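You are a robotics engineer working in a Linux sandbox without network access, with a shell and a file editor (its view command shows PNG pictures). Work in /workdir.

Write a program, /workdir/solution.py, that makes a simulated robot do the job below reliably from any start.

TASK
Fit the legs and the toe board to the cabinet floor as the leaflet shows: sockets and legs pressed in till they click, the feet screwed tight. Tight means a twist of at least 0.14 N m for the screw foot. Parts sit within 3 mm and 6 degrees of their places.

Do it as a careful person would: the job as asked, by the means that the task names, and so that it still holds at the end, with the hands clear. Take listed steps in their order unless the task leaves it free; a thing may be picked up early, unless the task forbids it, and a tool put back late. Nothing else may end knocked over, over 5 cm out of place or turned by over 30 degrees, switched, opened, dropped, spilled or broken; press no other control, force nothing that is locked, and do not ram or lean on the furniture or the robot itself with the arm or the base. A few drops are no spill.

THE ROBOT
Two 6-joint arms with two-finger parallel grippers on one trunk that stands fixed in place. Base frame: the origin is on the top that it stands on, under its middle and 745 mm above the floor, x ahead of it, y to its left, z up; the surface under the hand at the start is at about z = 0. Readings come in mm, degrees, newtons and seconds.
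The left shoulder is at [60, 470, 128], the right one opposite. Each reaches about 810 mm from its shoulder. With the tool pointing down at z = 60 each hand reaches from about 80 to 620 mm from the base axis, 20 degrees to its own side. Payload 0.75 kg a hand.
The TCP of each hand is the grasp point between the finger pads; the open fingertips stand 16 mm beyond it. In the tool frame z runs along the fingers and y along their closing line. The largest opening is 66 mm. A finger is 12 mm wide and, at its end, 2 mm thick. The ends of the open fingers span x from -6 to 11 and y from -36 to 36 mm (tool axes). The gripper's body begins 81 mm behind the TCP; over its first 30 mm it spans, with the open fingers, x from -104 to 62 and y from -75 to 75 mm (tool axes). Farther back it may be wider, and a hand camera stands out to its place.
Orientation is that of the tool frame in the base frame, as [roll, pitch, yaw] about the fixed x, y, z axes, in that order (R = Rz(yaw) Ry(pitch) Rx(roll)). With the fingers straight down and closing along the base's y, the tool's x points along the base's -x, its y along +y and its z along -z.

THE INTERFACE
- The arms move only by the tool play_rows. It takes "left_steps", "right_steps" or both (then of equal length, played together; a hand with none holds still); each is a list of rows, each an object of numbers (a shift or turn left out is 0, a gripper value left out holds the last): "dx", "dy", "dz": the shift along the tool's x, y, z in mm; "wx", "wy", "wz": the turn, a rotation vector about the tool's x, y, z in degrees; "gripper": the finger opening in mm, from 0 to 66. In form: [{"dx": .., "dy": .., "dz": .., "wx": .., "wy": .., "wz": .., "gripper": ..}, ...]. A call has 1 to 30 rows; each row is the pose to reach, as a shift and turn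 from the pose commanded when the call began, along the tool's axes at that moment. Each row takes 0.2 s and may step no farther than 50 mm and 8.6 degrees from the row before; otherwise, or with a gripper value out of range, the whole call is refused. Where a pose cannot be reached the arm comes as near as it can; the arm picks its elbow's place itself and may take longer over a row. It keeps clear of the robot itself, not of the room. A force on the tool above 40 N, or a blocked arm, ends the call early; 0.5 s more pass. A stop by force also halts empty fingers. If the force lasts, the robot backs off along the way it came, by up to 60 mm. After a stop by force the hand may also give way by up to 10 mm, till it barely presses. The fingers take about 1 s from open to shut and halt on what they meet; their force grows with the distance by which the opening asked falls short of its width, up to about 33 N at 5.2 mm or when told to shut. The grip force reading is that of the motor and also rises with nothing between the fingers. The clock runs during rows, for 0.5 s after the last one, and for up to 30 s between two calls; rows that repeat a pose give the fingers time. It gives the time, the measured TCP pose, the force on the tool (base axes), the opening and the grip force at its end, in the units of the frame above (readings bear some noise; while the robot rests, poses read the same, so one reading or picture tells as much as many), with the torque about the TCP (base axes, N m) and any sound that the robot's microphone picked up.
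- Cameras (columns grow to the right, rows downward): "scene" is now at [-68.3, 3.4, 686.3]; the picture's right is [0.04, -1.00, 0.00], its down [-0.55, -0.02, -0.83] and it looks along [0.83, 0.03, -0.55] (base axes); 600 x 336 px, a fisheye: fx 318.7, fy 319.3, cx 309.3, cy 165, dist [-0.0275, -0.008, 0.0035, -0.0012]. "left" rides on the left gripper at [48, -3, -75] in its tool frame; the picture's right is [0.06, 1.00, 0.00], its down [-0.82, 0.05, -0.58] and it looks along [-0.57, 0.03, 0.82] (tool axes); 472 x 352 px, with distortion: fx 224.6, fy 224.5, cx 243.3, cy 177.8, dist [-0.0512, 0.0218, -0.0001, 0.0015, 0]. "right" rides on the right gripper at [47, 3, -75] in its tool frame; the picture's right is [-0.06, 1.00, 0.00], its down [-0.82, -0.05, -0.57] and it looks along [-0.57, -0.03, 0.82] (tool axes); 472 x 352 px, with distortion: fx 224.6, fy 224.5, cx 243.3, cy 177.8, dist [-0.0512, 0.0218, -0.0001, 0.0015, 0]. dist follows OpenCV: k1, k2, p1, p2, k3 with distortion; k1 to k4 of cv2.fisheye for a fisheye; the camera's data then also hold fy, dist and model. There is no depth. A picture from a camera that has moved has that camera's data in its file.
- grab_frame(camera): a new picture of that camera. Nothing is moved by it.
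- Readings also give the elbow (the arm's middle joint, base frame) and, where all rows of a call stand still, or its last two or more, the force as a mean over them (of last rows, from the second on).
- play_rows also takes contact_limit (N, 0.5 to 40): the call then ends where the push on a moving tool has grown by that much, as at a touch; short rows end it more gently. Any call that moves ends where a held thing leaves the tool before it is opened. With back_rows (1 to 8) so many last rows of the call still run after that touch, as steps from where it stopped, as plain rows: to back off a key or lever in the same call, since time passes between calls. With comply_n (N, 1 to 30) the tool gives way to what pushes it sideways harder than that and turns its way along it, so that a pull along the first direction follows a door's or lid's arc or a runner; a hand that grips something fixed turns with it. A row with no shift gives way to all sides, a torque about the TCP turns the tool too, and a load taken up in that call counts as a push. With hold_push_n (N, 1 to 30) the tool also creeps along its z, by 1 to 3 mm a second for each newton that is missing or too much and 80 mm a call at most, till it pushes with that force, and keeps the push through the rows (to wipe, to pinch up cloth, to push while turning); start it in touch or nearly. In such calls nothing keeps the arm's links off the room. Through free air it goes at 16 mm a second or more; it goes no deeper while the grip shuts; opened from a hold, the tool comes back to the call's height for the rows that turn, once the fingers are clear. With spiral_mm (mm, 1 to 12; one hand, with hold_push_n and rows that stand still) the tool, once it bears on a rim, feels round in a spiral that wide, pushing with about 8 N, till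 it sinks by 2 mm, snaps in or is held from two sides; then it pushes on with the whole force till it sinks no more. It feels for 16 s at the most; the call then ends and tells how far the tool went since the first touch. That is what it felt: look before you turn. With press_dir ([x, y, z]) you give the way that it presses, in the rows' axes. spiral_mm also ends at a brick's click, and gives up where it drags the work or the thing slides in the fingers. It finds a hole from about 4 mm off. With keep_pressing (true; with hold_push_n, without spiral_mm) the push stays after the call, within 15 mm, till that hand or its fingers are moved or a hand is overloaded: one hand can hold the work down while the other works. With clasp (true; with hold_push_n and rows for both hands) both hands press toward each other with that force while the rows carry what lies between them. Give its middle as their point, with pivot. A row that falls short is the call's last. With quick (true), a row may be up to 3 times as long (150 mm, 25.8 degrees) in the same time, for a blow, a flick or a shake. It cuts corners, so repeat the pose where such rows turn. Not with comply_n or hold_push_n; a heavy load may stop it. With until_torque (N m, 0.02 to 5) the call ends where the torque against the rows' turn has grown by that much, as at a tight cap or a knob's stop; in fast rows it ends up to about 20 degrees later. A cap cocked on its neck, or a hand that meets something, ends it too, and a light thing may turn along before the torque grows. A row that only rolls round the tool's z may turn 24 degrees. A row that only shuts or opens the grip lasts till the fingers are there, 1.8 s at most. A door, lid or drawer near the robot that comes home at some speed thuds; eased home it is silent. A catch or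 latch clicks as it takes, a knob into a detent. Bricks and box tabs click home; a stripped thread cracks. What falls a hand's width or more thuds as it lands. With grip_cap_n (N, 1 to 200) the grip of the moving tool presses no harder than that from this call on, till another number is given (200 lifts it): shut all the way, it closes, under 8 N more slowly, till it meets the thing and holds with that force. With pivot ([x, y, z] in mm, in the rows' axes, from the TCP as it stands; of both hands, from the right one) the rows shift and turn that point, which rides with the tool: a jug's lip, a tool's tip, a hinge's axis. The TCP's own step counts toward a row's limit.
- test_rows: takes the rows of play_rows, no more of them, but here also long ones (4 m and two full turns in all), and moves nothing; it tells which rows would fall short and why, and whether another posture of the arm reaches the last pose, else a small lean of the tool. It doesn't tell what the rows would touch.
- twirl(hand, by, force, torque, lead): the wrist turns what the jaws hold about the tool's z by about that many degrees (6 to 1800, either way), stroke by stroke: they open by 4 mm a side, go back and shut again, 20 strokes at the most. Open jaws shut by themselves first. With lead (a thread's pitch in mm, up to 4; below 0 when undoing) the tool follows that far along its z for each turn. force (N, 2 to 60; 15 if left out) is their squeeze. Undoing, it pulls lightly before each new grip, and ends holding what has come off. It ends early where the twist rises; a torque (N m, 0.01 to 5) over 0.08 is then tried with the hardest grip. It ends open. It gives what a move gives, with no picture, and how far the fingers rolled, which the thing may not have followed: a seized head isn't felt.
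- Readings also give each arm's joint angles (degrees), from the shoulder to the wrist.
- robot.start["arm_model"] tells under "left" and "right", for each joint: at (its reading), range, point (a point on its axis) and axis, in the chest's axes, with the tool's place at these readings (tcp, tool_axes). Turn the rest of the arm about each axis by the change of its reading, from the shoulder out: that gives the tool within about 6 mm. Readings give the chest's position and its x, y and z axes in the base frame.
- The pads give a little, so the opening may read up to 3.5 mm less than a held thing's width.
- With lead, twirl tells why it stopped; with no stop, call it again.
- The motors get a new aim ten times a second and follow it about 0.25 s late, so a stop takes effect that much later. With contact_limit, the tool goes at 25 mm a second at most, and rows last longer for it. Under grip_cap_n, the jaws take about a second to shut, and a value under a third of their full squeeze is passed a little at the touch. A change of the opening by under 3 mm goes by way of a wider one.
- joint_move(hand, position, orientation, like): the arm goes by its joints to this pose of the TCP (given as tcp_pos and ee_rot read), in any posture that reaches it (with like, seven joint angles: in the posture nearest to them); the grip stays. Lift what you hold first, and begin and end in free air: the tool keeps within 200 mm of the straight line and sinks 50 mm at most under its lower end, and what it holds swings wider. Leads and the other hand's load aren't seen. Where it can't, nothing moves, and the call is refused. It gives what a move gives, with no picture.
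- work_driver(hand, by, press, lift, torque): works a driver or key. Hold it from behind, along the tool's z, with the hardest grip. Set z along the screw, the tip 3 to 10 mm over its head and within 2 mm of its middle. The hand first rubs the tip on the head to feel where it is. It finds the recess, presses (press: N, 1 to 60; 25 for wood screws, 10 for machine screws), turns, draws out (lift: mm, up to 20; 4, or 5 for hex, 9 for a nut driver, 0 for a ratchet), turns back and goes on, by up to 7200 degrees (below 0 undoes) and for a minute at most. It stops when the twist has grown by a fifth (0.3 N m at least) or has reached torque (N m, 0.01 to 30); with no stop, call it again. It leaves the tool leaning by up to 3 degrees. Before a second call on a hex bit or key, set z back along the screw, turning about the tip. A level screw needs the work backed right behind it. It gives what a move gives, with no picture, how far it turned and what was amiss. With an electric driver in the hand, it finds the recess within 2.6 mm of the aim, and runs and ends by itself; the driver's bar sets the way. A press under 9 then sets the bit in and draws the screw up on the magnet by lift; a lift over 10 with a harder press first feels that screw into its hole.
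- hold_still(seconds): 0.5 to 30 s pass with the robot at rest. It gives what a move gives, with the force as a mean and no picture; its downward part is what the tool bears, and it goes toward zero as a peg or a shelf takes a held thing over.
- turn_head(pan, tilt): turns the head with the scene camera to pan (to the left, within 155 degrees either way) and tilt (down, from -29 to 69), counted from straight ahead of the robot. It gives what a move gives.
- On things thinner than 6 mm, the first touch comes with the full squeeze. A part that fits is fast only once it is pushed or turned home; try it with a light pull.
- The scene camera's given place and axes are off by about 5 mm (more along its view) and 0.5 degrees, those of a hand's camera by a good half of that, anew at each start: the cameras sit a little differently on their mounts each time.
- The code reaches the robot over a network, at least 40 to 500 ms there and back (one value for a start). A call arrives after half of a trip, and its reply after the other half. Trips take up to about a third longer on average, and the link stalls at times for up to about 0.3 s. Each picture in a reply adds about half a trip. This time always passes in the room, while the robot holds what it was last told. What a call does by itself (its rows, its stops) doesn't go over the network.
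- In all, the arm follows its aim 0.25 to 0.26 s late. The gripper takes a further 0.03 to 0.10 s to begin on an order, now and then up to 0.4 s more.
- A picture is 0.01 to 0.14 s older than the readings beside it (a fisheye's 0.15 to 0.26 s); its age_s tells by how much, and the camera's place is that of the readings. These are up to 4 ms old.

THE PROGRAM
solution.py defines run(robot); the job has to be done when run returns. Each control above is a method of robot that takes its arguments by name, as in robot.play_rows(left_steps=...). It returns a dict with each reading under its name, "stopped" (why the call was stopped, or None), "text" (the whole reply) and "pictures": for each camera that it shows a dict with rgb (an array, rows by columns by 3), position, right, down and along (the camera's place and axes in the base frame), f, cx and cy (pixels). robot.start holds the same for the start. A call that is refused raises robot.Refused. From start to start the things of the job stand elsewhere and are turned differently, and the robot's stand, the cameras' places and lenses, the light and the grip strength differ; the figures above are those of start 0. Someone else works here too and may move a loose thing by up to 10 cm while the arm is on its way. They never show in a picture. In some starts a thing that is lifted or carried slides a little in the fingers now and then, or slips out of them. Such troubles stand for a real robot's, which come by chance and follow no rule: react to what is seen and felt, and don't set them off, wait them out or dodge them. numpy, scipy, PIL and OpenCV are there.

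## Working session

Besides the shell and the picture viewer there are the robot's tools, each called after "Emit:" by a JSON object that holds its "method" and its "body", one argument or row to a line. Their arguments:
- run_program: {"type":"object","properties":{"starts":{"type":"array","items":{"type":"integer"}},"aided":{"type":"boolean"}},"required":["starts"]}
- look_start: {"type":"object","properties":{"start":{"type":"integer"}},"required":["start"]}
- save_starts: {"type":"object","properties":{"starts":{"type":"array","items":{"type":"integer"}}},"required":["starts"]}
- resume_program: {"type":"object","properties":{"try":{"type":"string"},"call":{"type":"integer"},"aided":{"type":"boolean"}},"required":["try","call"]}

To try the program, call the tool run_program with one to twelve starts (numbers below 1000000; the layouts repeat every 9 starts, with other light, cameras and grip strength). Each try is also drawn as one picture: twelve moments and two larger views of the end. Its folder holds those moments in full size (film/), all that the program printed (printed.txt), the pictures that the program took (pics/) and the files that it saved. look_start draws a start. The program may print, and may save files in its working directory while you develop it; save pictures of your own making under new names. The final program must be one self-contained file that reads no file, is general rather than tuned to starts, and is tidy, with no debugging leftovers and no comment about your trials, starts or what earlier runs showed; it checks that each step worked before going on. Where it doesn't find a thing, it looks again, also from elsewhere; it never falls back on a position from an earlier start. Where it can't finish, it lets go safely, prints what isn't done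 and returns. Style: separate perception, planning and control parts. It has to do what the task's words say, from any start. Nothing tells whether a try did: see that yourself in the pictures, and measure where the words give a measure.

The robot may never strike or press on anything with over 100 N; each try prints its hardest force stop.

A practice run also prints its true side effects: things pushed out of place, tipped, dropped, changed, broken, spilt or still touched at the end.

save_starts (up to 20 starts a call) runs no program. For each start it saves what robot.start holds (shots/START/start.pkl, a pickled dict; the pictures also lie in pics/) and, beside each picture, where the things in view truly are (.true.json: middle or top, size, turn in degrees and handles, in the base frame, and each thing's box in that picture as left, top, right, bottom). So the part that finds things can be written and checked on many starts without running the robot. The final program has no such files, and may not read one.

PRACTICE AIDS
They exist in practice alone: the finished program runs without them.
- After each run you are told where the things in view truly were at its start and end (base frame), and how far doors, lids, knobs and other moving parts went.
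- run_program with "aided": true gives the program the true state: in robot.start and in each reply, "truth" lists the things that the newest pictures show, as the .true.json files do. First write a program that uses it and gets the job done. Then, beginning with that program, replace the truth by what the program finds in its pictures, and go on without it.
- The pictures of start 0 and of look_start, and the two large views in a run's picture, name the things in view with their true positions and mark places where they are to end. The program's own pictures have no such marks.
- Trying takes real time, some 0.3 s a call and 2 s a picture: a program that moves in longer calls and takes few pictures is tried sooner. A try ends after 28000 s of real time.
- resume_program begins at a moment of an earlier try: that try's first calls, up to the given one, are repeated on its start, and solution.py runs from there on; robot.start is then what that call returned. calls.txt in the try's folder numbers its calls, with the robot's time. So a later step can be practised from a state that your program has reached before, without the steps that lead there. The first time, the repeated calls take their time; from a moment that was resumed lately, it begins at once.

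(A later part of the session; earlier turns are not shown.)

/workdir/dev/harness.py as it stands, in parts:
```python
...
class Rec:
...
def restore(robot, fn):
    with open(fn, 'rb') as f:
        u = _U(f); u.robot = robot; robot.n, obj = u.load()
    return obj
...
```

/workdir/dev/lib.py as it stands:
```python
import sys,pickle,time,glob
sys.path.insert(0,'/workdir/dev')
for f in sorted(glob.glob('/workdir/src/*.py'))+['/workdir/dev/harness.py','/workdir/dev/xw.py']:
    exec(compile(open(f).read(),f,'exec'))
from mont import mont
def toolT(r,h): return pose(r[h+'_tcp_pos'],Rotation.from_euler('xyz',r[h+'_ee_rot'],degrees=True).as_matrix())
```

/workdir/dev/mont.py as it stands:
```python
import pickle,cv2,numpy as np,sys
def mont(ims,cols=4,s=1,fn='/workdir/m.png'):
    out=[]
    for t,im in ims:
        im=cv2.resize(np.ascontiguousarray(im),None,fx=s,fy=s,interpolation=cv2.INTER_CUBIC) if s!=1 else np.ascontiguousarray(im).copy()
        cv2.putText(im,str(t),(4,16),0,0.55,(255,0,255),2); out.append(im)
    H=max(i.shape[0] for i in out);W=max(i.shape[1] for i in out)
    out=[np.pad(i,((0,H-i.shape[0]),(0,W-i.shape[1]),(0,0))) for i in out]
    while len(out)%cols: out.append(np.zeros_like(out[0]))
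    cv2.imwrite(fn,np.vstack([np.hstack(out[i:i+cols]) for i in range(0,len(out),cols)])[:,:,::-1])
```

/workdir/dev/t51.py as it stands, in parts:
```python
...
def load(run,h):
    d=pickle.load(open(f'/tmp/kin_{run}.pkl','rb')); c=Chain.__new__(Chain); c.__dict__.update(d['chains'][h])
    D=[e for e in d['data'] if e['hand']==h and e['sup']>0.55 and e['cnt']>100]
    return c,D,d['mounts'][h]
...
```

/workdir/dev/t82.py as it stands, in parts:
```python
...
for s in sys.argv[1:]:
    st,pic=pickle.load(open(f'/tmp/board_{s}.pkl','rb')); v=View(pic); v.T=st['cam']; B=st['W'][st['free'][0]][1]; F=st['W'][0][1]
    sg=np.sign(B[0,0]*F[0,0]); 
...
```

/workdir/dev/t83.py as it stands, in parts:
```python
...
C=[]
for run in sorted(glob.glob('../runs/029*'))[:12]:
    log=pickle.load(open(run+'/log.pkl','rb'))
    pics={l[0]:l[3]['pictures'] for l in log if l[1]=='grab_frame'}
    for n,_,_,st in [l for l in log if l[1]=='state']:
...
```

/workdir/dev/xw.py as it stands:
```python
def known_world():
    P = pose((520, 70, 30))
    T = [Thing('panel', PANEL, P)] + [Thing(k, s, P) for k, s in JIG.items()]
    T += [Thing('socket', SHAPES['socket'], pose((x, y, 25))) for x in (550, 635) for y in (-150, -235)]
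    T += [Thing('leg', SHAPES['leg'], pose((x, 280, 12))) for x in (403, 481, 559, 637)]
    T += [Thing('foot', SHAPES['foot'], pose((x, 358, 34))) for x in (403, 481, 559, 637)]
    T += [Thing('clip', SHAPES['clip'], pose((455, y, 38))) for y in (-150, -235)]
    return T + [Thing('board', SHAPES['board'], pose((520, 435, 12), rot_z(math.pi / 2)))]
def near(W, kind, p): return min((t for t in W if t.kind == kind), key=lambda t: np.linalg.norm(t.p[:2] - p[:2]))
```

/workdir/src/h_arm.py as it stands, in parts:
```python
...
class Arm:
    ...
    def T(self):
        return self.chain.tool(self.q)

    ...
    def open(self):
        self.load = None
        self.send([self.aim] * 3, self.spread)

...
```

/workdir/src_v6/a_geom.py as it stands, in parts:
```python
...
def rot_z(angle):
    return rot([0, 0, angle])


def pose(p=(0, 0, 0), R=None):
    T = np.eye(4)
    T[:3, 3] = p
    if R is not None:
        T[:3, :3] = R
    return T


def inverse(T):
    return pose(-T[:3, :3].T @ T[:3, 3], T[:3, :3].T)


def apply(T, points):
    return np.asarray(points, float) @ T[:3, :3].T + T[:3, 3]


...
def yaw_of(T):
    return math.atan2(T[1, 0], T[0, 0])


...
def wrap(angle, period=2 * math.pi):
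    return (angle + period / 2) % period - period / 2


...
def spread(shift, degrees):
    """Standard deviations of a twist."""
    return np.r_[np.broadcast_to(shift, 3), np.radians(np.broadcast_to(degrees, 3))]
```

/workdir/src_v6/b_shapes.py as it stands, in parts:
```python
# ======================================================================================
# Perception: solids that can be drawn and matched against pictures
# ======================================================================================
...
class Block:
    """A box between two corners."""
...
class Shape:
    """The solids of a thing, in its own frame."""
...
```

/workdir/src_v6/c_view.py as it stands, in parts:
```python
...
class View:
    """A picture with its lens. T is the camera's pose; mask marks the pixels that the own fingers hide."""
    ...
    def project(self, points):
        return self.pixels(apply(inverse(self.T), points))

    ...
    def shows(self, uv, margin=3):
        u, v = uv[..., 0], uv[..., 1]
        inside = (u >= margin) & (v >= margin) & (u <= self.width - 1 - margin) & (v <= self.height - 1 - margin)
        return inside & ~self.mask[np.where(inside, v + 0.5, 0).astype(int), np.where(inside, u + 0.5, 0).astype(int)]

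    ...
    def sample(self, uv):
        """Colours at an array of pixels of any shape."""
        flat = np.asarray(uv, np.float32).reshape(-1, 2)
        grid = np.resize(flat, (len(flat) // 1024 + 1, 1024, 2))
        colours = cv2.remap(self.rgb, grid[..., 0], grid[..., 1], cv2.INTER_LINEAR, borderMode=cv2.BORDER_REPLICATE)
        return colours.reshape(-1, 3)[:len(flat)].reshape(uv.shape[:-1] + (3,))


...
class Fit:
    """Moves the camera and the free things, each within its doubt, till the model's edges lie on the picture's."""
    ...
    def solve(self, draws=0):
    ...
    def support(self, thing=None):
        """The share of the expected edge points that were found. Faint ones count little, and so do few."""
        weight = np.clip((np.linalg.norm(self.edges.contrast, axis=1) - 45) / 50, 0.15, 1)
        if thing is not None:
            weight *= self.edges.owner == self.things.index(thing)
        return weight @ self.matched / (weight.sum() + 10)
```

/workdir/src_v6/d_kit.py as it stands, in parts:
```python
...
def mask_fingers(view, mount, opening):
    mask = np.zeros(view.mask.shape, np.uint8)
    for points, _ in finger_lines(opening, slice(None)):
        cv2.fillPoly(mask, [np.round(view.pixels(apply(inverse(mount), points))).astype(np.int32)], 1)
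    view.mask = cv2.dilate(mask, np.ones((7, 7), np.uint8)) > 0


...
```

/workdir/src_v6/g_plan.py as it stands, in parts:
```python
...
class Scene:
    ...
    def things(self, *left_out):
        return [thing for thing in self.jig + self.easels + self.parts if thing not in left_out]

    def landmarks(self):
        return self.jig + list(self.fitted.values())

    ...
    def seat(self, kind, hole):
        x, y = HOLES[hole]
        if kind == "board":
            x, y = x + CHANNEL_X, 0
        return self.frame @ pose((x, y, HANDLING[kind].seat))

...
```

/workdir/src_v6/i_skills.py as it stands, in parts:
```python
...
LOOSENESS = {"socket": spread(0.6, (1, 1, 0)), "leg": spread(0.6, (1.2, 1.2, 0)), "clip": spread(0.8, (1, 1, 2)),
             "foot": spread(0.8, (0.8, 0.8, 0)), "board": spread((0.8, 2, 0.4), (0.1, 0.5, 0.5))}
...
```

```bash
cd /workdir/dev; export OMP_NUM_THREADS=1 OPENBLAS_NUM_THREADS=1; cat > t84.py <<'E'
exec(open('lib.py').read())
truth={780:0,781:0,782:0,783:0,784:-2,785:-3,787:-3,788:-1,789:-1,790:-2,798:-1}
def edge(v,T,pts,y0,ch=None,w=6):
    ys=y0+np.arange(-w,w+.01,0.1)
    P=np.array([[(x,y,z) for y in ys] for x,z in pts]); uv=v.project(apply(T,P.reshape(-1,3))).reshape(len(pts),len(ys),2)
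    ok=v.shows(uv,1).all(1)
    if not ok.any(): return np.nan
    c=v.sample(uv)[ok].mean(0); a,b=c[:15].mean(0),c[-15:].mean(0); t=(c-a)@(b-a)/((b-a)@(b-a))
    return ys[-1]-t.sum()*0.1
R=[]
for s,tr in truth.items():
    st,pic=pickle.load(open(f'/tmp/board_{s}.pkl','rb')); v=View(pic); v.T=st['cam']; B=st['W'][st['free'][0]][1]; F=st['W'][0][1]
    if B[0,0]*F[0,0]<0: B=B@pose(R=rot_z(math.pi))
    o=[]
    for zs in ((8,12,16,20),(25,30,35,40)):
        e=[edge(v,B,[(-6,z) for z in zs],sg*150.75) for sg in (1,-1)]
        e=[apply(inverse(F)@B,(-6,y,np.mean(zs)))[1] for y in e]; o+=e
    lab=[edge(v,F,[(x,0) for x in (-105,-108,-111,-114,-117)],sg*100) for sg in (1,-1)]
    band=[edge(v,F,[(-125,z) for z in (-3,-5,-7)],sg*152.5,w=5) for sg in (1,-1)]
    est=apply(inverse(F)@B,(0,0,40))[1]
    print(s,'truth',tr,'est %.1f'%est,'ends',np.round(o,1),'mid',np.round([np.mean(o[:2]),np.mean(o[2:])],1),'len %.1f %.1f'%(o[0]-o[1],o[2]-o[3]),'label',np.round(lab,1),'band',np.round(band,1))
    R.append((tr,est,np.mean(o[:2]),np.mean(o[2:]),np.mean(lab),np.mean(band)))
R=np.array(R); D=R[:,1:]-R[:,:1]
for name,d in (('est',D[:,0]),('low',D[:,1]),('high',D[:,2]),('low-label',D[:,1]-R[:,4]),('low-band',D[:,1]-R[:,5]),('est-label',D[:,0]-R[:,4])): print(name,np.nanmean(d).round(2),np.nanstd(d).round(2))
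E
python3 t84.py
```

```text
780 truth 0 est 0.3 ends [ 150.1 -149.   150.7 -150.1] mid [0.6 0.3] len 299.1 300.8 label [ 99.9 -99.8] band [ 152.7 -152.1]
781 truth 0 est 1.1 ends [ 150.9 -148.8  151.4 -148.7] mid [1.  1.4] len 299.7 300.2 label [ 100.2 -100. ] band [ 152.5 -153.3]
782 truth 0 est 0.2 ends [ 150.1 -149.7  150.6 -150.7] mid [ 0.2 -0. ] len 299.9 301.3 label [ 100.1 -100.1] band [ 152.7 -152.1]
783 truth 0 est 1.0 ends [ 151.2 -149.2  151.8 -149.4] mid [1.  1.2] len 300.4 301.3 label [ 100.3 -100. ] band [151.6   nan]
784 truth -2 est -0.6 ends [ 150.1 -151.8  150.3 -151.7] mid [-0.8 -0.7] len 302.0 302.0 label [ 100.2 -100.2] band [ 152.4 -151.3]
785 truth -3 est -0.6 ends [ 149.4 -151.1  150.1 -151.3] mid [-0.9 -0.6] len 300.5 301.3 label [ 100.5 -100. ] band [ 152.6 -152.9]
787 truth -3 est -0.9 ends [ 149.1 -151.2  149.4 -151.7] mid [-1.  -1.1] len 300.3 301.2 label [100.4 -99.8] band [ 153.3 -151.6]
788 truth -1 est 0.6 ends [ 150.2 -150.   151.  -149.7] mid [0.1 0.6] len 300.3 300.7 label [ 100.2 -100.3] band [152.5   nan]
789 truth -1 est 0.5 ends [ 150.5 -149.5  151.  -150.1] mid [0.5 0.5] len 299.9 301.1 label [100.1 -99.9] band [ 151.2 -152.5]
790 truth -2 est -0.5 ends [ 149.7 -151.   150.1 -151.8] mid [-0.7 -0.9] len 300.8 302.0 label [100.1 -99.8] band [ 151.2 -151.7]
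798 truth -1 est 0.7 ends [ 150.8 -150.5  151.4 -151.3] mid [0.1 0. ] len 301.3 302.8 label [  99.9 -100.2] band [ 151.8 -152.7]
est 1.34 0.63
low 1.19 0.53
high 1.25 0.63
low-label 1.11 0.46
low-band 1.22 0.77
est-label 1.26 0.59
```

```bash
cd /workdir/dev; export OMP_NUM_THREADS=1 OPENBLAS_NUM_THREADS=1; sed -n 1,58p ../src/c_view.py | grep -n "def \|class " ; grep -n "class Thing" -A30 ../src/b_shapes.py | head -50; cat > t85.py <<'E'
exec(open('lib.py').read())
def edge(v,T,pts,y0,w=7):
    ys=y0+np.arange(-w,w+.01,0.1)
    P=np.array([[(x,y,z) for y in ys] for x,z in pts]); uv=v.project(apply(T,P.reshape(-1,3))).reshape(len(pts),len(ys),2)
    ok=v.shows(uv,1).all(1)
    if ok.sum()<2: return np.nan,0
    c=v.sample(uv)[ok].mean(0); a,b=c[:15].mean(0),c[-15:].mean(0); t=(c-a)@(b-a)/((b-a)@(b-a))
    px=np.linalg.norm(uv[ok][0,-1]-uv[ok][0,0])
    return (ys[-1]-t.sum()*0.1 if np.linalg.norm(b-a)>60 else np.nan),px
for run in sorted(glob.glob('../runs/029*'))[:6]:
    log=pickle.load(open(run+'/log.pkl','rb'))
    pics={l[0]:l[3]['pictures'] for l in log if l[1]=='grab_frame'}
    for n,_,_,st in [l for l in log if l[1]=='state']:
        b=[T for k,T in st['W'] if k=='board']
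        if not b or n not in pics: continue
        F=st['W'][0][1]
        if abs(apply(inverse(F),b[0][:3,3])[1]-365)>10: continue
        B=F@pose((0,365,-18),rot_z(-math.pi/2))  # local y along the panel's +x
        v=View(pics[n][st['hand']]); v.T=st['cam']; mask_fingers(v,st['mount'],st['opening']); eye=apply(inverse(B),v.T[:3,3])
        for sg in (1,-1):
            # silhouette: near face if the end face is hidden, else far face
            face=np.sign(eye[0])*6*(1 if eye[1]*sg<150 else -1)
            e,px=edge(v,B,[(face,z) for z in (45,52,59,66,73)],sg*151)
            if np.isfinite(e) and px>7: print(run[-3:],n,st['hand'][0],'eye',eye.round(),'end %.1f'%e,'px %.0f'%px)
E
python3 t85.py | head -60
```

```text
8:class View:
11:    def __init__(self, picture):
21:    def pixels(self, local):
35:    def project(self, points):
38:    def rays(self, uv):
43:    def on_plane(self, uv, z):
47:    def shows(self, uv, margin=3):
52:    def hide(self, middles, radii):
149:class Thing:
150-    """A shape at a pose. doubt holds the pose's standard deviations, support how much of it a picture last showed."""
151-
152-    def __init__(self, kind, shape, T, doubt=None):
153-        self.kind, self.shape, self.T, self.support = kind, shape, T, 0.0
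154-        self.doubt = np.zeros(6) if doubt is None else doubt
155-
156-    @property
157-    def p(self):
158-        return self.T[:3, 3]
159-
160-    @property
161-    def middle(self):
162-        return apply(self.T, self.shape.middle)
163-
164-    @property
165-    def skin(self):
166-        return apply(self.T, self.shape.skin)
167-
168-    def distance(self, points):
169-        own = apply(inverse(self.T), points)
170-        return np.min([solid.distance(own) for solid in self.shape.solids], 0)
171-
172-
173-def cast(things, eye, rays):
174-    """Distance, colour under light from above, and index of the thing that each ray meets first."""
175-    depth, colour, index = np.full(len(rays), np.inf), np.zeros((len(rays), 3)), np.full(len(rays), -1)
176-    for number, thing in enumerate(things):
177-        to_middle = thing.middle - eye
178-        near = np.flatnonzero(to_middle @ to_middle - np.maximum(rays @ to_middle, 0) ** 2 < thing.shape.reach ** 2)
179-        if len(near):
780 557 l eye [ 91. -36. 116.] end 151.4 px 8
781 137 l eye [ 240. -162.  101.] end -154.2 px 15
781 522 l eye [ 94. -36. 124.] end 152.1 px 8
782 150 l eye [ 221. -189.   78.] end -153.6 px 23
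782 282 l eye [172.  25.  54.] end 153.0 px 16
783 529 l eye [ 96. -28. 124.] end 151.2 px 8
784 138 l eye [ 245. -158.   98.] end -150.8 px 15
785 12 l eye [ 114. -126.  271.] end 151.9 px 8
785 145 l eye [ 237. -160.  100.] end -152.5 px 16
```

```bash
cd /workdir/dev; export OMP_NUM_THREADS=1 OPENBLAS_NUM_THREADS=1; grep -n "def landmarks" -A6 ../src/g_plan.py; grep -n "def seat" -A12 ../src/g_plan.py; cat > t86.py <<'E'
exec(open('lib.py').read())
truth={780:(0,0),781:(-.5,0),782:(1,0),783:(-.5,0),784:(.5,-2),785:(1,-3),787:(.5,-3),788:(0,-1),789:(0,-1),790:(0,-2),798:(1,-1)}
start=pickle.load(open('/workdir/shots/0/start.pkl','rb'))
for s,tr in truth.items():
    run=f'../runs/029_start{s}'
    log=pickle.load(open(run+'/log.pkl','rb'))
    job=restore(Rec(type('R',(),{'start':start,'Refused':Exception})()),sorted(glob.glob(run+'/state_*'),key=lambda f:int(f.split('_')[-1][:-4]))[-1]); sc=job.scene
    pics={l[0]:l[3]['pictures'] for l in log if l[1]=='grab_frame'}
    last=max(l[0] for l in log if l[1]=='play_rows' and any(w in l[2] for w in ('left_steps','right_steps')) and 10<l[3]['left_grip_width']<13)
    b=sc.fitted['board',0]; F=sc.frame; T0=b.T
    for n,_,_,st in [l for l in log if l[1]=='state' and l[0]>last]:
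        o=''
        for L in (301.5,305):
            b.shape=Shape(Block((-6,-L/2,0),(6,L/2,80),'white')); b.T=sc.seat('board',0); b.doubt=LOOSENESS['board']*2
            v=View(pics[n][st['hand']]); v.T=st['cam'].copy(); mask_fingers(v,st['mount'],st['opening'])
            fit=Fit(v,sc.things(),np.diag(spread(0.7,0.2)**2),[b],sc.landmarks()+[b],st['tool'][:3,3]).solve(1500)
            m=apply(inverse(F)@b.T,(0,0,40))-[-89+tr[0],tr[1],43]
            o+=f' | L{L} err {m.round(1)} yaw {math.degrees(wrap(2*yaw_of(inverse(F)@b.T))/2):.2f} lean {np.degrees(b.T[:2,2]).round(1)} sd {np.sqrt(fit.cov[7,7]):.1f} sup {fit.support(b):.2f}'
        print(s,n,st['hand'][0],apply(inverse(F),st['cam'][:3,3]).round(),o)
E
python3 t86.py
```

```text
72:    def landmarks(self):
73-        return self.jig + list(self.fitted.values())
74-
75-    def loose(self):
76-        return [part for part in self.parts if part not in self.fitted.values()]
77-
78-    def free(self):
101:    def seat(self, kind, hole):
102-        x, y = HOLES[hole]
103-        if kind == "board":
104-            x, y = x + CHANNEL_X, 0
105-        return self.frame @ pose((x, y, HANDLING[kind].seat))
106-
107-    def vacancies(self):
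108-        """Kinds and poses of the seats that are ready to take a part."""
109-        return [(kind, self.seat(kind, hole)) for kind, holes in PLACES.items() for hole in holes
110-                if (kind, hole) not in self.fitted and all(self.hosts(kind, hole))]
111-
112-    def work_area(self):
113-        corners = apply(self.frame, [(*xy, 0) for xy in itertools.product(*zip(*WORK_AREA))])[:, :2]
780 818 l [-91.  76. 157.]  | L301.5 err [ 0.5 -0.5 -0.2] yaw 0.03 lean [0.2 0. ] sd 3.1 sup 0.79 | L305 err [ 0.5  0.1 -0.3] yaw 0.04 lean [0.2 0. ] sd 3.0 sup 0.80
780 820 l [-204.   -3.  231.]  | L301.5 err [-1.  -0.5 -0.4] yaw -0.04 lean [1. 0.] sd 0.7 sup 0.84 | L305 err [-1.3  1.8  0. ] yaw -0.03 lean [ 0.9 -0. ] sd 1.1 sup 0.77
781 740 l [-92.  60. 183.]  | L301.5 err [ 0.2 -1.  -0.2] yaw 0.03 lean [-0.1  0. ] sd 2.8 sup 0.85 | L305 err [ 0.2 -0.4 -0.3] yaw 0.04 lean [-0.1  0. ] sd 2.7 sup 0.84
781 742 l [-47. -33. 157.]  | L301.5 err [0.5 0.  0. ] yaw 0.00 lean [0. 0.] sd 4.0 sup 0.00 | L305 err [0.5 0.  0. ] yaw 0.00 lean [0. 0.] sd 4.0 sup 0.00
781 744 l [-111.    0.  192.]  | L301.5 err [ 0.3 -1.1  0. ] yaw -0.04 lean [-0.  0.] sd 1.6 sup 0.56 | L305 err [ 0.3  0.4 -0. ] yaw -0.03 lean [-0. -0.] sd 1.6 sup 0.56
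781 746 l [-25. 163. 193.]  | L301.5 err [0.5 0.  0. ] yaw 0.00 lean [0. 0.] sd 4.0 sup 0.00 | L305 err [0.5 0.  0. ] yaw 0.00 lean [0. 0.] sd 4.0 sup 0.00
781 748 l [-70. 143. 241.]  | L301.5 err [ 0.4  0.  -0.1] yaw 0.14 lean [-0.1  0. ] sd 4.0 sup 0.64 | L305 err [ 0.4  0.  -0.1] yaw 0.16 lean [-0.1  0. ] sd 4.0 sup 0.63
781 750 l [-178.   -3.  186.]  | L301.5 err [-1.2 -0.2 -0.6] yaw 0.13 lean [0.8 0. ] sd 0.9 sup 0.79 | L305 err [-1.8  3.   0.2] yaw 0.15 lean [ 0.6 -0. ] sd 1.2 sup 0.75
782 829 l [-92.  73. 170.]  | L301.5 err [-0.6 -1.  -0.4] yaw 0.30 lean [0.2 0. ] sd 3.0 sup 0.89 | L305 err [-0.6 -0.3 -0.5] yaw 0.31 lean [0.2 0. ] sd 2.8 sup 0.90
782 831 l [  6.  22. 152.]  | L301.5 err [-1.  0.  0.] yaw 0.00 lean [0. 0.] sd 4.0 sup 0.00 | L305 err [-1.  0.  0.] yaw 0.00 lean [0. 0.] sd 4.0 sup 0.00
782 833 l [-132.   43.  225.]  | L301.5 err [-0.7 -0.9  0.1] yaw 0.36 lean [0.1 0. ] sd 2.3 sup 0.52 | L305 err [-0.7  0.1  0. ] yaw 0.41 lean [0. 0.] sd 2.0 sup 0.51
782 835 l [-24. 165. 191.]  | L301.5 err [-1.  0.  0.] yaw 0.00 lean [0. 0.] sd 4.0 sup 0.00 | L305 err [-1.  0.  0.] yaw 0.00 lean [0. 0.] sd 4.0 sup 0.00
782 837 l [-71. 143. 239.]  | L301.5 err [-0.8  0.  -0.2] yaw 0.20 lean [0. 0.] sd 4.0 sup 0.63 | L305 err [-0.5  0.  -0.2] yaw 0.36 lean [0.1 0. ] sd 4.0 sup 0.64
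782 839 l [-213.   -4.  230.]  | L301.5 err [-2.  -0.9 -0.2] yaw 0.53 lean [0.8 0. ] sd 0.7 sup 0.67 | L305 err [-1.8 -0.3 -0.4] yaw 0.58 lean [1. 0.] sd 0.9 sup 0.58
783 768 l [-95.  50. 180.]  | L301.5 err [-0.  -0.4 -0.3] yaw 0.05 lean [-0.2  0. ] sd 2.4 sup 0.90 | L305 err [-0.   0.3 -0.3] yaw 0.05 lean [-0.2  0. ] sd 2.5 sup 0.90
783 770 l [-41. -37. 153.]  | L301.5 err [0.5 0.  0. ] yaw 0.00 lean [0. 0.] sd 4.0 sup 0.00 | L305 err [0.5 0.  0. ] yaw 0.00 lean [0. 0.] sd 4.0 sup 0.00
783 772 l [-109.   -7.  194.]  | L301.5 err [ 0.2 -0.8  0. ] yaw -0.02 lean [-0.2 -0. ] sd 1.5 sup 0.67 | L305 err [ 0.2  0.7 -0.1] yaw -0.00 lean [-0.2 -0. ] sd 1.5 sup 0.67
783 774 l [-17. 158. 192.]  | L301.5 err [0.5 0.  0. ] yaw 0.00 lean [0. 0.] sd 4.0 sup 0.00 | L305 err [0.5 0.  0. ] yaw 0.00 lean [0. 0.] sd 4.0 sup 0.00
783 776 l [-81. 120. 236.]  | L301.5 err [ 0.2  0.  -0.2] yaw 0.18 lean [-0.2  0. ] sd 4.0 sup 0.86 | L305 err [ 0.2  0.  -0.3] yaw 0.10 lean [-0.2  0. ] sd 4.0 sup 0.85
783 778 l [-170.   -7.  185.]  | L301.5 err [-0.8  0.3 -0.6] yaw 0.03 lean [0.7 0. ] sd 0.9 sup 0.88 | L305 err [-1.1  2.8 -0.2] yaw 0.06 lean [ 0.6 -0. ] sd 1.2 sup 0.85
784 803 l [-94.  56. 183.]  | L301.5 err [-0.   1.4 -0.1] yaw 0.32 lean [0.2 0. ] sd 3.4 sup 0.84 | L305 err [ 0.   1.7 -0.1] yaw 0.33 lean [0.2 0. ] sd 2.8 sup 0.83
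784 805 l [-176.   -4.  186.]  | L301.5 err [-0.6  0.9 -0.3] yaw 0.23 lean [0.3 0. ] sd 0.9 sup 0.84 | L305 err [-0.5  2.1 -0.4] yaw 0.27 lean [0.3 0. ] sd 1.2 sup 0.82
785 782 l [-89.  53. 181.]  | L301.5 err [-0.4  2.8 -0.1] yaw 0.26 lean [0.2 0. ] sd 3.9 sup 0.89 | L305 err [-0.4  2.  -0.1] yaw 0.26 lean [0.2 0. ] sd 2.9 sup 0.89
785 784 l [-43. -33. 152.]  | L301.5 err [-1.  3.  0.] yaw 0.00 lean [0. 0.] sd 4.0 sup 0.00 | L305 err [-1.  3.  0.] yaw 0.00 lean [0. 0.] sd 4.0 sup 0.00
785 786 l [-108.   -2.  189.]  | L301.5 err [-0.3  0.3  0.1] yaw 0.15 lean [0.2 0. ] sd 1.7 sup 0.67 | L305 err [-0.3  1.7  0. ] yaw 0.16 lean [0.2 0. ] sd 1.6 sup 0.67
785 788 l [ 22. 210. 190.]  | L301.5 err [-0.4  2.2 -0. ] yaw 0.53 lean [ 0.1 -0. ] sd 3.5 sup 0.22 | L305 err [-0.4  2.6 -0.1] yaw 0.41 lean [ 0.2 -0. ] sd 3.5 sup 0.22
785 790 l [-83. 125. 236.]  | L301.5 err [-0.2  3.  -0.1] yaw 0.31 lean [0.3 0. ] sd 4.0 sup 0.77 | L305 err [-0.2  3.  -0.1] yaw 0.33 lean [0.3 0. ] sd 4.0 sup 0.78
785 792 l [-175.   -3.  182.]  | L301.5 err [-1.   1.2 -0.4] yaw 0.19 lean [0.8 0. ] sd 0.8 sup 0.90 | L305 err [-1.2  3.3 -0.2] yaw 0.21 lean [0.8 0. ] sd 1.2 sup 0.86
787 880 l [-94.  63. 174.]  | L301.5 err [ 0.5  2.2 -0.4] yaw 0.39 lean [0.1 0. ] sd 3.5 sup 0.92 | L305 err [ 0.5  2.  -0.4] yaw 0.39 lean [0.1 0. ] sd 2.7 sup 0.93
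787 882 l [-45. -32. 154.]  | L301.5 err [-0.5  3.   0. ] yaw 0.00 lean [0. 0.] sd 4.0 sup 0.00 | L305 err [-0.5  3.   0. ] yaw 0.00 lean [0. 0.] sd 4.0 sup 0.00
787 884 l [-109.   -2.  189.]  | L301.5 err [0.7 3.7 0. ] yaw 0.20 lean [ 0.2 -0. ] sd 3.4 sup 0.52 | L305 err [0.5 1.7 0.1] yaw 0.38 lean [-0.  0.] sd 1.7 sup 0.57
787 886 l [-23. 162. 192.]  | L301.5 err [-0.5  3.   0. ] yaw 0.00 lean [0. 0.] sd 4.0 sup 0.00 | L305 err [-0.5  3.   0. ] yaw 0.00 lean [0. 0.] sd 4.0 sup 0.00
787 888 l [-50. 150. 239.]  | L301.5 err [ 0.4  2.2 -0.1] yaw 0.46 lean [ 0.2 -0. ] sd 0.5 sup 0.62 | L305 err [ 0.4  0.5 -0.1] yaw 0.45 lean [ 0.2 -0. ] sd 0.5 sup 0.63
787 890 l [-211.   -5.  229.]  | L301.5 err [-1.   0.5 -0.2] yaw 0.44 lean [0.9 0. ] sd 0.7 sup 0.58 | L305 err [-1.1  2.2 -0. ] yaw 0.50 lean [0.9 0. ] sd 1.1 sup 0.51
788 789 l [-88.  53. 179.]  | L301.5 err [-0.4 -0.5  0. ] yaw 0.17 lean [-0.2  0. ] sd 2.6 sup 0.90 | L305 err [-0.4  0.6 -0. ] yaw 0.18 lean [-0.2  0. ] sd 2.4 sup 0.90
788 791 l [-174.    2.  182.]  | L301.5 err [-1.3  0.3 -0.6] yaw -0.00 lean [0.6 0. ] sd 0.9 sup 0.84 | L305 err [-1.6 -2.1 -0.2] yaw -0.03 lean [0.5 0. ] sd 1.2 sup 0.81
789 815 l [-94.  85. 155.]  | L301.5 err [-0.2  0.3 -0.4] yaw 0.18 lean [-0.  0.] sd 3.2 sup 0.88 | L305 err [-0.2  1.1 -0.5] yaw 0.19 lean [-0.  0.] sd 3.1 sup 0.88
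789 817 l [-44. 111. 140.]  | L301.5 err [-0.4  0.5  0. ] yaw 0.51 lean [-0.4 -0. ] sd 3.7 sup 0.52 | L305 err [-0.4  0.7  0. ] yaw 0.50 lean [-0.3 -0. ] sd 3.7 sup 0.56
789 819 l [-196.  -24.  226.]  | L301.5 err [-0.5  0.5  0. ] yaw 0.26 lean [-0.1  0. ] sd 1.2 sup 0.57 | L305 err [-0.4  1.9 -0. ] yaw 0.28 lean [-0.2  0. ] sd 1.2 sup 0.56
789 821 l [-27. 163. 192.]  | L301.5 err [-0.  1.  0.] yaw 0.00 lean [0. 0.] sd 4.0 sup 0.00 | L305 err [-0.  1.  0.] yaw 0.00 lean [0. 0.] sd 4.0 sup 0.00
789 823 l [-126.  144.  223.]  | L301.5 err [-0.9  2.  -0.1] yaw 0.35 lean [ 0.8 -0. ] sd 0.8 sup 0.66 | L305 err [-1.   0.2 -0. ] yaw 0.31 lean [ 0.8 -0. ] sd 0.8 sup 0.61
789 825 l [-215.   -6.  232.]  | L301.5 err [-1.5  0.8 -0.2] yaw 0.28 lean [0.8 0. ] sd 0.8 sup 0.62 | L305 err [-1.3  0.8 -0.6] yaw 0.28 lean [1. 0.] sd 0.9 sup 0.54
790 784 l [-91.  50. 182.]  | L301.5 err [ 0.   1.8 -0.4] yaw 0.14 lean [0. 0.] sd 3.9 sup 0.89 | L305 err [ 0.   1.4 -0.4] yaw 0.15 lean [0. 0.] sd 2.8 sup 0.86
790 786 l [-207.   -1.  231.]  | L301.5 err [-1.4  0.5 -0.4] yaw 0.21 lean [0.7 0. ] sd 0.7 sup 0.78 | L305 err [-1.3  0.8 -0.5] yaw 0.24 lean [0.8 0. ] sd 0.9 sup 0.68
798 875 l [-90.  82. 157.]  | L301.5 err [-0.4  0.4 -0.5] yaw 0.23 lean [0.3 0. ] sd 3.6 sup 0.85 | L305 err [-0.4  0.3 -0.4] yaw 0.24 lean [0.3 0. ] sd 3.2 sup 0.84
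798 877 l [-209.   -1.  231.]  | L301.5 err [-1.7 -0.5 -0.2] yaw 0.40 lean [0.6 0. ] sd 0.7 sup 0.71 | L305 err [-1.6 -1.1 -0.4] yaw 0.39 lean [0.7 0. ] sd 0.9 sup 0.64
```

```bash
cd /workdir; awk '/take_hold left cost .* board/,0' runs/029_start798/trace.txt | grep -v foot | cut -c1-190 | head -70; echo; grep -B14 -A12 '!!' runs/029_start782/trace.txt | cut -c1-200
```

```text
 806  1771  take_hold left cost 0.6 board [525.9 434.1  12. ] lean [-0. -0.] yaw 89.9 tilt 30 daz 5 pad [ 0.  0. 62.] op 40
 809  1780   look> l [ 0.1 -0.8 -0.   0.   0.  -0. ] sup 0.92/191 board [525.9 435.1  11.9] lean [-0. -0.] yaw 90.1 0.85/58 
 811  1784   settle> [-0.7  0.8 -0.7]
 812  1785  take_hold> w 11.7 miss [-0.9  0.8 -1. ]
 813  1787  put_in [431.  70.  33.] tilt 29 daz -42
 815  1793    look> l [ 0.  -0.2  0.2  0.  -0.  -0. ] sup 0.79/351 board [428.6  67.5  82.7] lean [-0.5  1.2] yaw -0.7 0.66/58  | clip [476.  174.5  56.1] lean [-1.  -0.3] yaw 1.3 0.00/0  | 
 820  1802    settle> [ 0.5  0.  -3.6]
 821  1803    bear> 1 miss [ 1.  -1.2 -0.1] z 60.9 F [ 0.3 -0.4  5.5] w 11.7 []
 822  1806   slide_in> board [431.6  71.5  42.1] lean [ 0.2 -0.4] yaw -0.1
 823  1808   bear> 1.0 miss [-0.1  1.5 -1.8] z 31.2 F [ 1.1 -0.4  4.2] w 11.7 []
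 827  1813   look> l [0.2 0.1 0.2 0.  0.  0. ] sup 0.81/499 board [430.6  70.1  32.8] lean [-0.4 -0.6] yaw -0.2 0.74/81 
 827  1813     second opinion board [430.6  69.8  33.5] lean [-0.4 -1. ] yaw -0.2 0.87 
 827  1813 fit> ok
 829  1817 align> ok
 831  1822 align> ok
 833  1826 align> ok
 835  1828 align> ok
 835  1828 align ==== board 0
 835  1828  regard board [430.6  69.8  33.5] lean [-0.4 -1. ] yaw -0.2
 837  1831   look> l [-0.5  0.1 -0.1 -0.  -0.1  0.1] sup 0.87/974 board [428.6  73.8  33.2] lean [ 0.3 -1. ] yaw 0.6 0.66/188 
 837  1831  regard> board [428.6  73.8  33.2] lean [ 0.3 -1. ] yaw 0.6 0.66 
 837  1831  reseat board [428.6  73.8  33.2] lean [ 0.3 -1. ] yaw 0.6
 837  1831   take_hold left cost 0.6 board [428.6  73.8  33.2] lean [ 0.3 -1. ] yaw 0.6 tilt 29 daz -42 pad [ 0.  0. 62.] op 40
 839  1836    look> l [ 0.  -0.5  0.6 -0.  -0.1 -0. ] sup 0.80/492 board [428.8  73.8  33.4] lean [ 0.4 -1. ] yaw 0.5 0.63/79 
 839  1836      second opinion board [429.1  73.9  31.3] lean [ 0.9 -0.9] yaw -0.3 0.83 
 841  1839    settle> [-0.3 -0.1  0.4]
 842  1841   take_hold> w 11.7 miss [-0.1  0.   0.3]
 844  1844   bear> 1.0 miss [ 0.6  1.4 -1.9] z 31.1 F [-2.3  3.8  4.4] w 11.7 []
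 848  1849   look> l [-0.   0.1  0.1  0.  -0.  -0. ] sup 0.82/494 board [431.   70.   31.3] lean [0.  0.3] yaw 0.5 0.89/78 
 848  1849  regard board [431.   70.   31.3] lean [0.  0.3] yaw 0.5
 850  1854   look> l [-0.   0.1 -0.7 -0.  -0.1  0. ] sup 0.89/962 board [429.2  75.1  31.8] lean [0.9 0.3] yaw 0.5 0.71/185 
 850  1854  regard> board [429.2  75.1  31.8] lean [0.9 0.3] yaw 0.5 0.71 
 850  1854  reseat board [429.2  75.1  31.8] lean [0.9 0.3] yaw 0.5
 850  1854   take_hold left cost 0.6 board [429.2  75.1  31.8] lean [0.9 0.3] yaw 0.5 tilt 30 daz -42 pad [ 0.  0. 62.] op 40
 852  1859    look> l [-0.1 -0.   0.5  0.  -0.  -0. ] sup 0.81/485 board [429.5  75.   31.4] lean [1.1 0.3] yaw 0.5 0.84/74 
 854  1862    settle> [-0.7 -0.  -0.9]
 855  1864   take_hold> w 11.7 miss [-0.6  0.1 -0.9]
 857  1867   bear> 1.0 miss [ 0.8  0.1 -0.8] z 31.1 F [-5.8  3.7  2.6] w 11.7 []
 861  1872   look> l [ 0.   0.2  0.   0.  -0.  -0. ] sup 0.82/488 board [431.1  69.9  31. ] lean [0.1 0.8] yaw 0.4 0.86/77 
 861  1872  regard board [431.1  69.9  31. ] lean [0.1 0.8] yaw 0.4
 863  1877   look> l [-0.2 -0.2 -0.6 -0.1 -0.1  0.1] sup 0.88/968 board [429.6  71.9  31.6] lean [1.  0.7] yaw 0.1 0.65/183 
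 863  1877  regard> board [429.6  71.9  31.6] lean [1.  0.7] yaw 0.1 0.65 
 863  1877  reseat board [429.6  71.9  31.6] lean [1.  0.7] yaw 0.1
 863  1877   take_hold left cost 0.7 board [429.6  71.9  31.6] lean [1.  0.7] yaw 0.1 tilt 31 daz -42 pad [ 0.  0. 62.] op 40
 865  1882    look> l [ 0.2 -0.   0.5  0.  -0.1 -0. ] sup 0.82/487 board [429.7  71.8  31.2] lean [1.2 0.8] yaw 0.3 0.85/76 
 868  1887    settle> [-0.1  0.5 -0.8]
 869  1889   take_hold> w 11.7 miss [ 0.1  0.6 -0.8]
 871  1891   bear> 1.0 miss [ 1.  -0.  -0.3] z 31.2 F [-2.7  2.   2.8] w 11.7 []
 875  1896   look> l [-0.   0.2  0.1  0.  -0.  -0. ] sup 0.82/486 board [431.3  69.9  30.7] lean [0.4 0.8] yaw 0.3 0.87/76 
 875  1896  regard board [431.3  69.9  30.7] lean [0.4 0.8] yaw 0.3
 877  1901   look> l [-0.2 -0.2 -0.7 -0.  -0.1  0. ] sup 0.88/970 board [430.4  70.2  31.3] lean [1.  0.8] yaw -0.1 0.69/183 
 877  1901  regard> board [430.4  70.2  31.3] lean [1.  0.8] yaw -0.1 0.69 
 877  1901 align> ok

 273   475   bear> 1.0 miss [-0.1 -0.7 -2.6] z 76.6 F [1.9 2.2 4.3] w 41.9 []
 274   477   bear> 1.0 miss [-0.1 -0.9 -1.6] z 66.0 F [1.  1.5 3.3] w 41.9 []
 275   478   bear> 1.0 miss [ 0.6 -0.1 -0.2] z 55.8 F [3.7 4.4 7.9] w 41.9 []
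 279   483   look> r [-0.  -0.2  0.1  0.   0.   0. ] sup 0.74/547 clip [476.1 -34.7  56.2] lean [ 0.4 -0.1] yaw -0.4 0.61/134 
 279   483 fit> ok
 279   483 tighten ==== foot 3
 279   483  fit ==== foot 3
 279   483   take_hold left cost 4.1 foot [559.1 357.7  34. ] lean [0. 0.] tilt 66 daz 94 pad [0. 0. 8.] op 64
 282   494    look> l [-0.1  0.2  0.3  0.  -0.1  0. ] sup 0.65/228 foot [559.8 357.8  34.1] lean [-0. -0.] 0.69/118 
 284   496    settle> [ 0.8  0.3 -0.9]
 285   498   take_hold> w 45.5 miss [ 0.8  0.3 -0.9]
 286   500   put_in [605. -35. 113.] tilt 66 daz -27
 289   512    look> l [ 0.1  0.3 -0.2  0.  -0.   0. ] sup 0.58/225 foot [607.5 -36.9 134.7] lean [-0.7  0.8] 0.42/74  | leg [604.5 -34.2  35.3] lean [0.2 1.4] 0.48/90 
 289   512      second opinion foot [605.  -31.7 136.5] lean [-6.6  7.9] 0.56 
 289   512   !! put_in Trouble the left arm cannot reach [605. -31. 125.]
 289   512 free_hand left foot [605.  -31.7 136.5] lean [-6.6  7.9] w 45.5
 290   514  put_down [515.  20.  49.] z-axis [0. 0. 1.] tilt 57 daz -45
 292   516   look> l [ 0.1 -0.4  0.2 -0.  -0.1 -0. ] sup 0.73/271 foot [514.1  21.4  54.2] lean [ 1.6 -0.7] 0.66/66 
 294   520   bear> 1.0 miss [ 0.5 -0.   5.6] z 53.5 F [-5.1  3.2  8.1] w 45.5 []
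 295   522   bear> 3.0 miss [ 0.9 -0.6  6.2] z 53.1 F [ 3.3 -1.5 10.1] w 45.5 []
 299   526   look> l [ 0.2 -0.1 -0.1  0.   0.  -0. ] sup 0.79/456 foot [516.2  16.9  49.3] lean [-0.  0.] 0.81/104 
 304   536   find> ['easel [170.  170.6   0.1] lean [ 0. -0.] yaw -0.3 z1.00 sup 0.69']
 304   536  glance> easel [(array([170. , 170.6,   0.1]), np.float64(0.69))] missing {}
 304   536  find> []
 304   536 take_stock> missing {} last foot [637.9 358.   34. ] lean [-0.  0.] 0.77
 304   536 tighten ==== foot 3
 304   536  fit ==== foot 3
```

```bash
cd /workdir; sed -n 160,364p src/g_plan.py
```

```text
def twins(kind):
    """The turns that leave a part as it was."""
    count = 36 if kind in ROUND else 2 if kind == "board" else 1
    return np.array([pose(R=rot_z(2 * math.pi * i / count)) for i in range(count)])


def pinches(point, openings, tilts, azimuths=(0,), turn=(0, 0, 0)):
    """Grasps with the pads at a point of a part, closing along its y unless they are turned. Angles are in degrees."""
    frame = pose(point, rot(np.radians(turn)))
    return [Grasp(frame @ leaning((0, 0, 0), azimuth, tilt), opening)
            for opening in openings for azimuth in np.radians(azimuths) for tilt in np.radians(tilts)]


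def firm_grasps(kind):
    """The grasps with which a part can be put in, one of each family of twins."""
    azimuths = {"clip": [a + b for a in (0, 180) for b in range(-40, 41, 10)], "board": [90]}.get(kind, [0])
    return pinches(HANDLING[kind].pinch * UP, [HANDLING[kind].opening], range(-90, 91, 6), azimuths)


def makeshift_grasps(kind):
    """Further grasps, to get a part out of a tight spot or to turn it over."""
    above, below, both, over = range(-90, 91, 10), range(100, 261, 10), (0, 180), (90, 0, 0)
    if kind == "socket":  # by its wall, by its flange, and over the height of its wall
        return (pinches(15.5 * UP, [54], above) + pinches(2 * UP, [OPEN, 61], below)
                + pinches(19 * AHEAD + 13 * UP, [56, 48], range(30, 151, 15), both, over))
    if kind == "leg":
        return [grasp for height in (12, 30, 45, 57) for grasp in pinches(height * UP, [54, 41], [*above, *below])]
    if kind == "foot":  # by its head, by its stem, and over the height of its head
        return (pinches(7.5 * UP, [57], above) + pinches(1.5 * UP, [64, 57], below) + pinches(-11 * UP, [44, 31], below)
                + pinches(18 * AHEAD + 7 * UP, [34, 24], range(30, 151, 15), both, over))
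    if kind == "clip":  # by its ring, over the height of its ring, and across or along its channel
        wide = [a + b for a in both for b in range(-60, 61, 20)]
        return (pinches(9 * UP, [53], above, wide) + pinches(UP, [62, 53], below, wide)
                + [grasp for side in (90, -90) for grasp in
                   pinches(RING / 2 * UP + 17 * LEFT * np.sign(side), [32, 22], range(-80, 81, 10), both, (-side, 0, 0))]
                + pinches(CHANNEL_X * AHEAD - 12 * UP, [40, 29], [*above, *below], (90, 270))
                + pinches(-36 * AHEAD - 8 * UP, [52, 40], [*above, *below], both))
    return pinches(18 * UP, [40], below, [90])


def arm_balls(chain, q, opening, load=()):
    """Middles and radii of balls that outline the arm, the hand and a load given as points in tool axes."""
    balls = np.vstack([HAND_BALLS, *(np.c_[points, np.zeros((len(points), 2))] for points in load)])
    middles, T, joints = balls[:, :3] + np.multiply.outer(opening, balls[:, 4:] * LEFT), chain.tool(q), chain.skeleton(q)
    hand = middles @ T[..., :3, :3].swapaxes(-1, -2) + T[..., None, :3, 3]
    links = [joints[..., i, :] + share * (joints[..., i + 1, :] - joints[..., i, :]) for i, share, _ in LINK_BALLS]
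    return np.concatenate([hand, np.stack(links, -2)], -2), np.r_[balls[:, 3], [radius for _, _, radius in LINK_BALLS]]


def clearance(middles, radii, things, enough=30.0):
    """The least distance, up to enough, from each set of balls to the things."""
    points, radii = middles.reshape(-1, 3), np.broadcast_to(radii, middles.shape[:-1]).ravel()
    room, lows, highs = np.full(len(points), enough), points.T - (radii + enough), points.T + (radii + enough)
    for thing in things:
        skin = thing.skin
        near = np.flatnonzero(lows[2] < skin[:, 2].max())
        for axis in (0, 1):
            near = near[(lows[axis, near] < skin[:, axis].max()) & (highs[axis, near] > skin[:, axis].min())]
        room[near] = np.minimum(room[near], thing.distance(points[near]) - radii[near])
    return room.reshape(middles.shape[:-1]).min(-1)


def ramp(value, least, ample):
    """A cost that is infinite below least (or for NaN), 1 there, and 0 from ample on."""
    return np.where(value >= least, (np.maximum(ample - value, 0) / (ample - least)) ** 2, np.inf)


def strain(chain, q):
    """How awkward postures are: near a stretched elbow, a straight wrist or the end of a joint's range."""
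    _, lift, fold, twist, pitch, roll = np.moveaxis(np.degrees(q), -1, 0)
    return (ramp(fold - math.degrees(chain.bend), 20, 38) + ramp(pitch, 19, 34) + ramp(-pitch, -118, -100)
            + ramp(-lift, -66, -58) + ramp(-np.abs(twist), -130, -10) + ramp(-np.abs(roll), -165, -20))


def effort(chain, tools, opening, things, rise=0.0):
    """The cost of bringing the tool to each pose from straight above; infinite where it cannot be done."""
    heights = np.linspace(0, rise, 3 if rise else 1)
    q = chain.solve(np.stack([pose(h * UP) @ tools for h in heights], -3))
    cost = strain(chain, q).mean(-1) + 0.6 * (1 + tools[..., 2, 2])
    possible = np.isfinite(cost)
    if possible.any():
        balls = arm_balls(chain, q[possible], np.broadcast_to(opening, cost.shape)[possible, None])
        cost[possible] += 1.5 * ramp(clearance(*balls, things, 20.0).min(-1), 4, 20)
    return cost


class Move(typing.NamedTuple):
    """One arm takes a part with a grasp and brings it to the pose target."""
    cost: float
    hand: str
    part: Thing
    grasp: Grasp
    target: np.ndarray
    last: bool


class Planner:
    """Chooses hands, grasps and ways. cameras holds for each hand a view that is placed in the tool's frame."""

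    REGRASP = 3.0    # the cost of setting a part down on the way
    MAKESHIFT = 0.7  # that of a grasp that is not firm

    def __init__(self, scene, chains, cameras):
        self.scene, self.chains, self.cameras = scene, chains, cameras

    def costs(self, hand, part, T, grasps, seated=False):
        """For the part at T, the cost of each of the grasps (rows) on each of the part's twins (columns)."""
        handling, (poses, openings) = HANDLING[part.kind], map(np.array, zip(*grasps))
        tools = T @ twins(part.kind)[None] @ poses[:, None]
        level = (np.abs(tools[..., 2, 1]) < 0.5) & (tools[..., 2, 2] < -0.25)
        cost = np.full(level.shape, np.inf)
        things = self.scene.things(part) + [Thing(part.kind, part.shape, T)]
        rise = max(handling.rise, seated * (handling.entry + handling.slide))
        cost[level] = effort(self.chains[hand], tools[level], openings[np.nonzero(level)[0]], things, rise)
        return cost + 10 * tools[..., 2, 1] ** 2

    def move(self, hand, part, grasp, target, last, cost=0.0):
        """The move with the best twins of a grasp and of a target."""
        take, leave = (twins(part.kind)[self.costs(hand, part, T, [grasp], seated).argmin()]
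                       for T, seated in ((part.T, False), (target, last)))
        return Move(cost, hand, part, Grasp(take @ grasp.T, grasp.opening), target @ leave @ inverse(take), last)

    def stopovers(self, part, lying=False):
        """Poses in which the part can be set down: upright between the arms, or also lying and wherever there is room."""
        others, poses = [thing for thing in self.scene.parts if thing is not part], []
        for rest in [(0, 0), *RESTS[part.kind][1:]] if lying and part.kind != "board" else [(0, 0)]:
            yaws = [0] if on_end(part.kind, attitude(rest)) else range(0, 360, 30) if lying else (-15, 0, 15, 30)
            for place, yaw in itertools.product(CLEARINGS if lying else STOPOVERS, yaws):
                R = attitude(rest, math.radians(yaw))
                centring = R @ part.shape.middle * [1, 1, 0] * lying
                T = self.scene.frame @ pose(place - centring + stand_height(part.kind, R) * UP, R)
                if clearance(apply(T, part.shape.skin), 0, others) > 15:
                    poses.append(T)
        return poses

    def search(self, parts, seat, makeshift, stopovers):
        """The first move of the cheapest way of one of the parts to the seat, over up to four of the stopovers."""
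        model, firm = parts[0], firm_grasps(parts[0].kind)
        grasps, hands = firm + makeshift, list(self.chains)
        penalty = self.MAKESHIFT * (np.arange(len(grasps)) >= len(firm))

        def table(placed, seated=False):
            return np.array([[self.costs(hand, part, T, grasps, seated).min(1) for hand in hands] for part, T in placed])

        take, put = table((part, part.T) for part in parts), table([(model, seat)], True)
        put[..., len(firm):], further = np.inf, np.zeros(1)
        if stopovers:
            laid = table((model, T) for T in stopovers)
            left = table((model, settled(model.kind, T)) for T in stopovers) if model.kind in TIPPING else laid
            put, further = np.vstack([put, laid]), np.r_[0, np.full(len(stopovers), np.inf)]
            for _ in range(4):
                onward = (put + further[:, None, None]).min(0) + penalty
                further[1:] = (left + onward).min((1, 2)) + self.REGRASP
        onward = put + further[:, None, None]
        total = take + onward.min(0) + penalty
        which, hand, grasp = np.unravel_index(total.argmin(), total.shape)
        target = onward[:, hand, grasp].argmin()
        return self.move(hands[hand], parts[which], grasps[grasp], [seat, *stopovers][target], target == 0, total.min())

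    def first_move(self, parts, seat):
        """The first move toward the seat, or None. Longer and more awkward ways are only searched where needed."""
        model = parts[0]
        move = self.search(parts, seat, [], [])
        if move.cost > (1e9 if model.kind == "board" else self.REGRASP + 1.5):
            move = self.search(parts, seat, [], self.stopovers(model))
        if not np.isfinite(move.cost):
            move = self.search(parts, seat, makeshift_grasps(model.kind), self.stopovers(model) + self.stopovers(model, True))
        return move if np.isfinite(move.cost) else None

    def next_move(self, kind, seat):
        """The first move toward filling a seat. Parts that lie on the panel are in the way, so they go first."""
        parts = [part for part in self.scene.free() if part.kind == kind]
        for group in ([part for part in parts if self.scene.jig[0].distance(part.skin).min() < 4], parts):
            move = self.first_move(group, seat) if group else None
            if move:
                return move
        raise Trouble(f"no {kind} can be brought to its place")

    def nudge(self, part, seat):
        """The move that brings a part that has entered its seat home, or as far round as one grip allows."""
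        grasps = firm_grasps(part.kind)
        for share in (1, 0.5, 0.25, 0):
            target = pose((*seat[:2, 3], min(seat[2, 3], part.p[2])), rot_z(yaw_of(part.T) + share * turn_to(part, seat)))
            moves = []
            for hand in self.chains:
                cost = self.costs(hand, part, part.T, grasps) + self.costs(hand, part, target, grasps)
                i, j = np.unravel_index(cost.argmin(), cost.shape)
                grasp = Grasp(twins(part.kind)[j] @ grasps[i].T, grasps[i].opening)
                moves.append(Move(cost[i, j], hand, part, grasp, target, True))
            move = min(moves, key=lambda move: move.cost)
            if np.isfinite(move.cost):
                return move
        raise Trouble(f"no hand can grip the {part.kind} in its seat")

    def resting_place(self, hand, part, grasp):
        """The pose in which a held part is best set down."""
        for lying in (False, True):
            found = [(self.costs(hand, part, T, [grasp])[0], T) for T in self.stopovers(part, lying)]
            cost, T = min(found, key=lambda option: option[0].min(), default=(np.full(1, np.inf), None))
            if np.isfinite(cost.min()):
                return T @ twins(part.kind)[cost.argmin()]
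        raise Trouble(f"there is no place to set the {part.kind} down")
```

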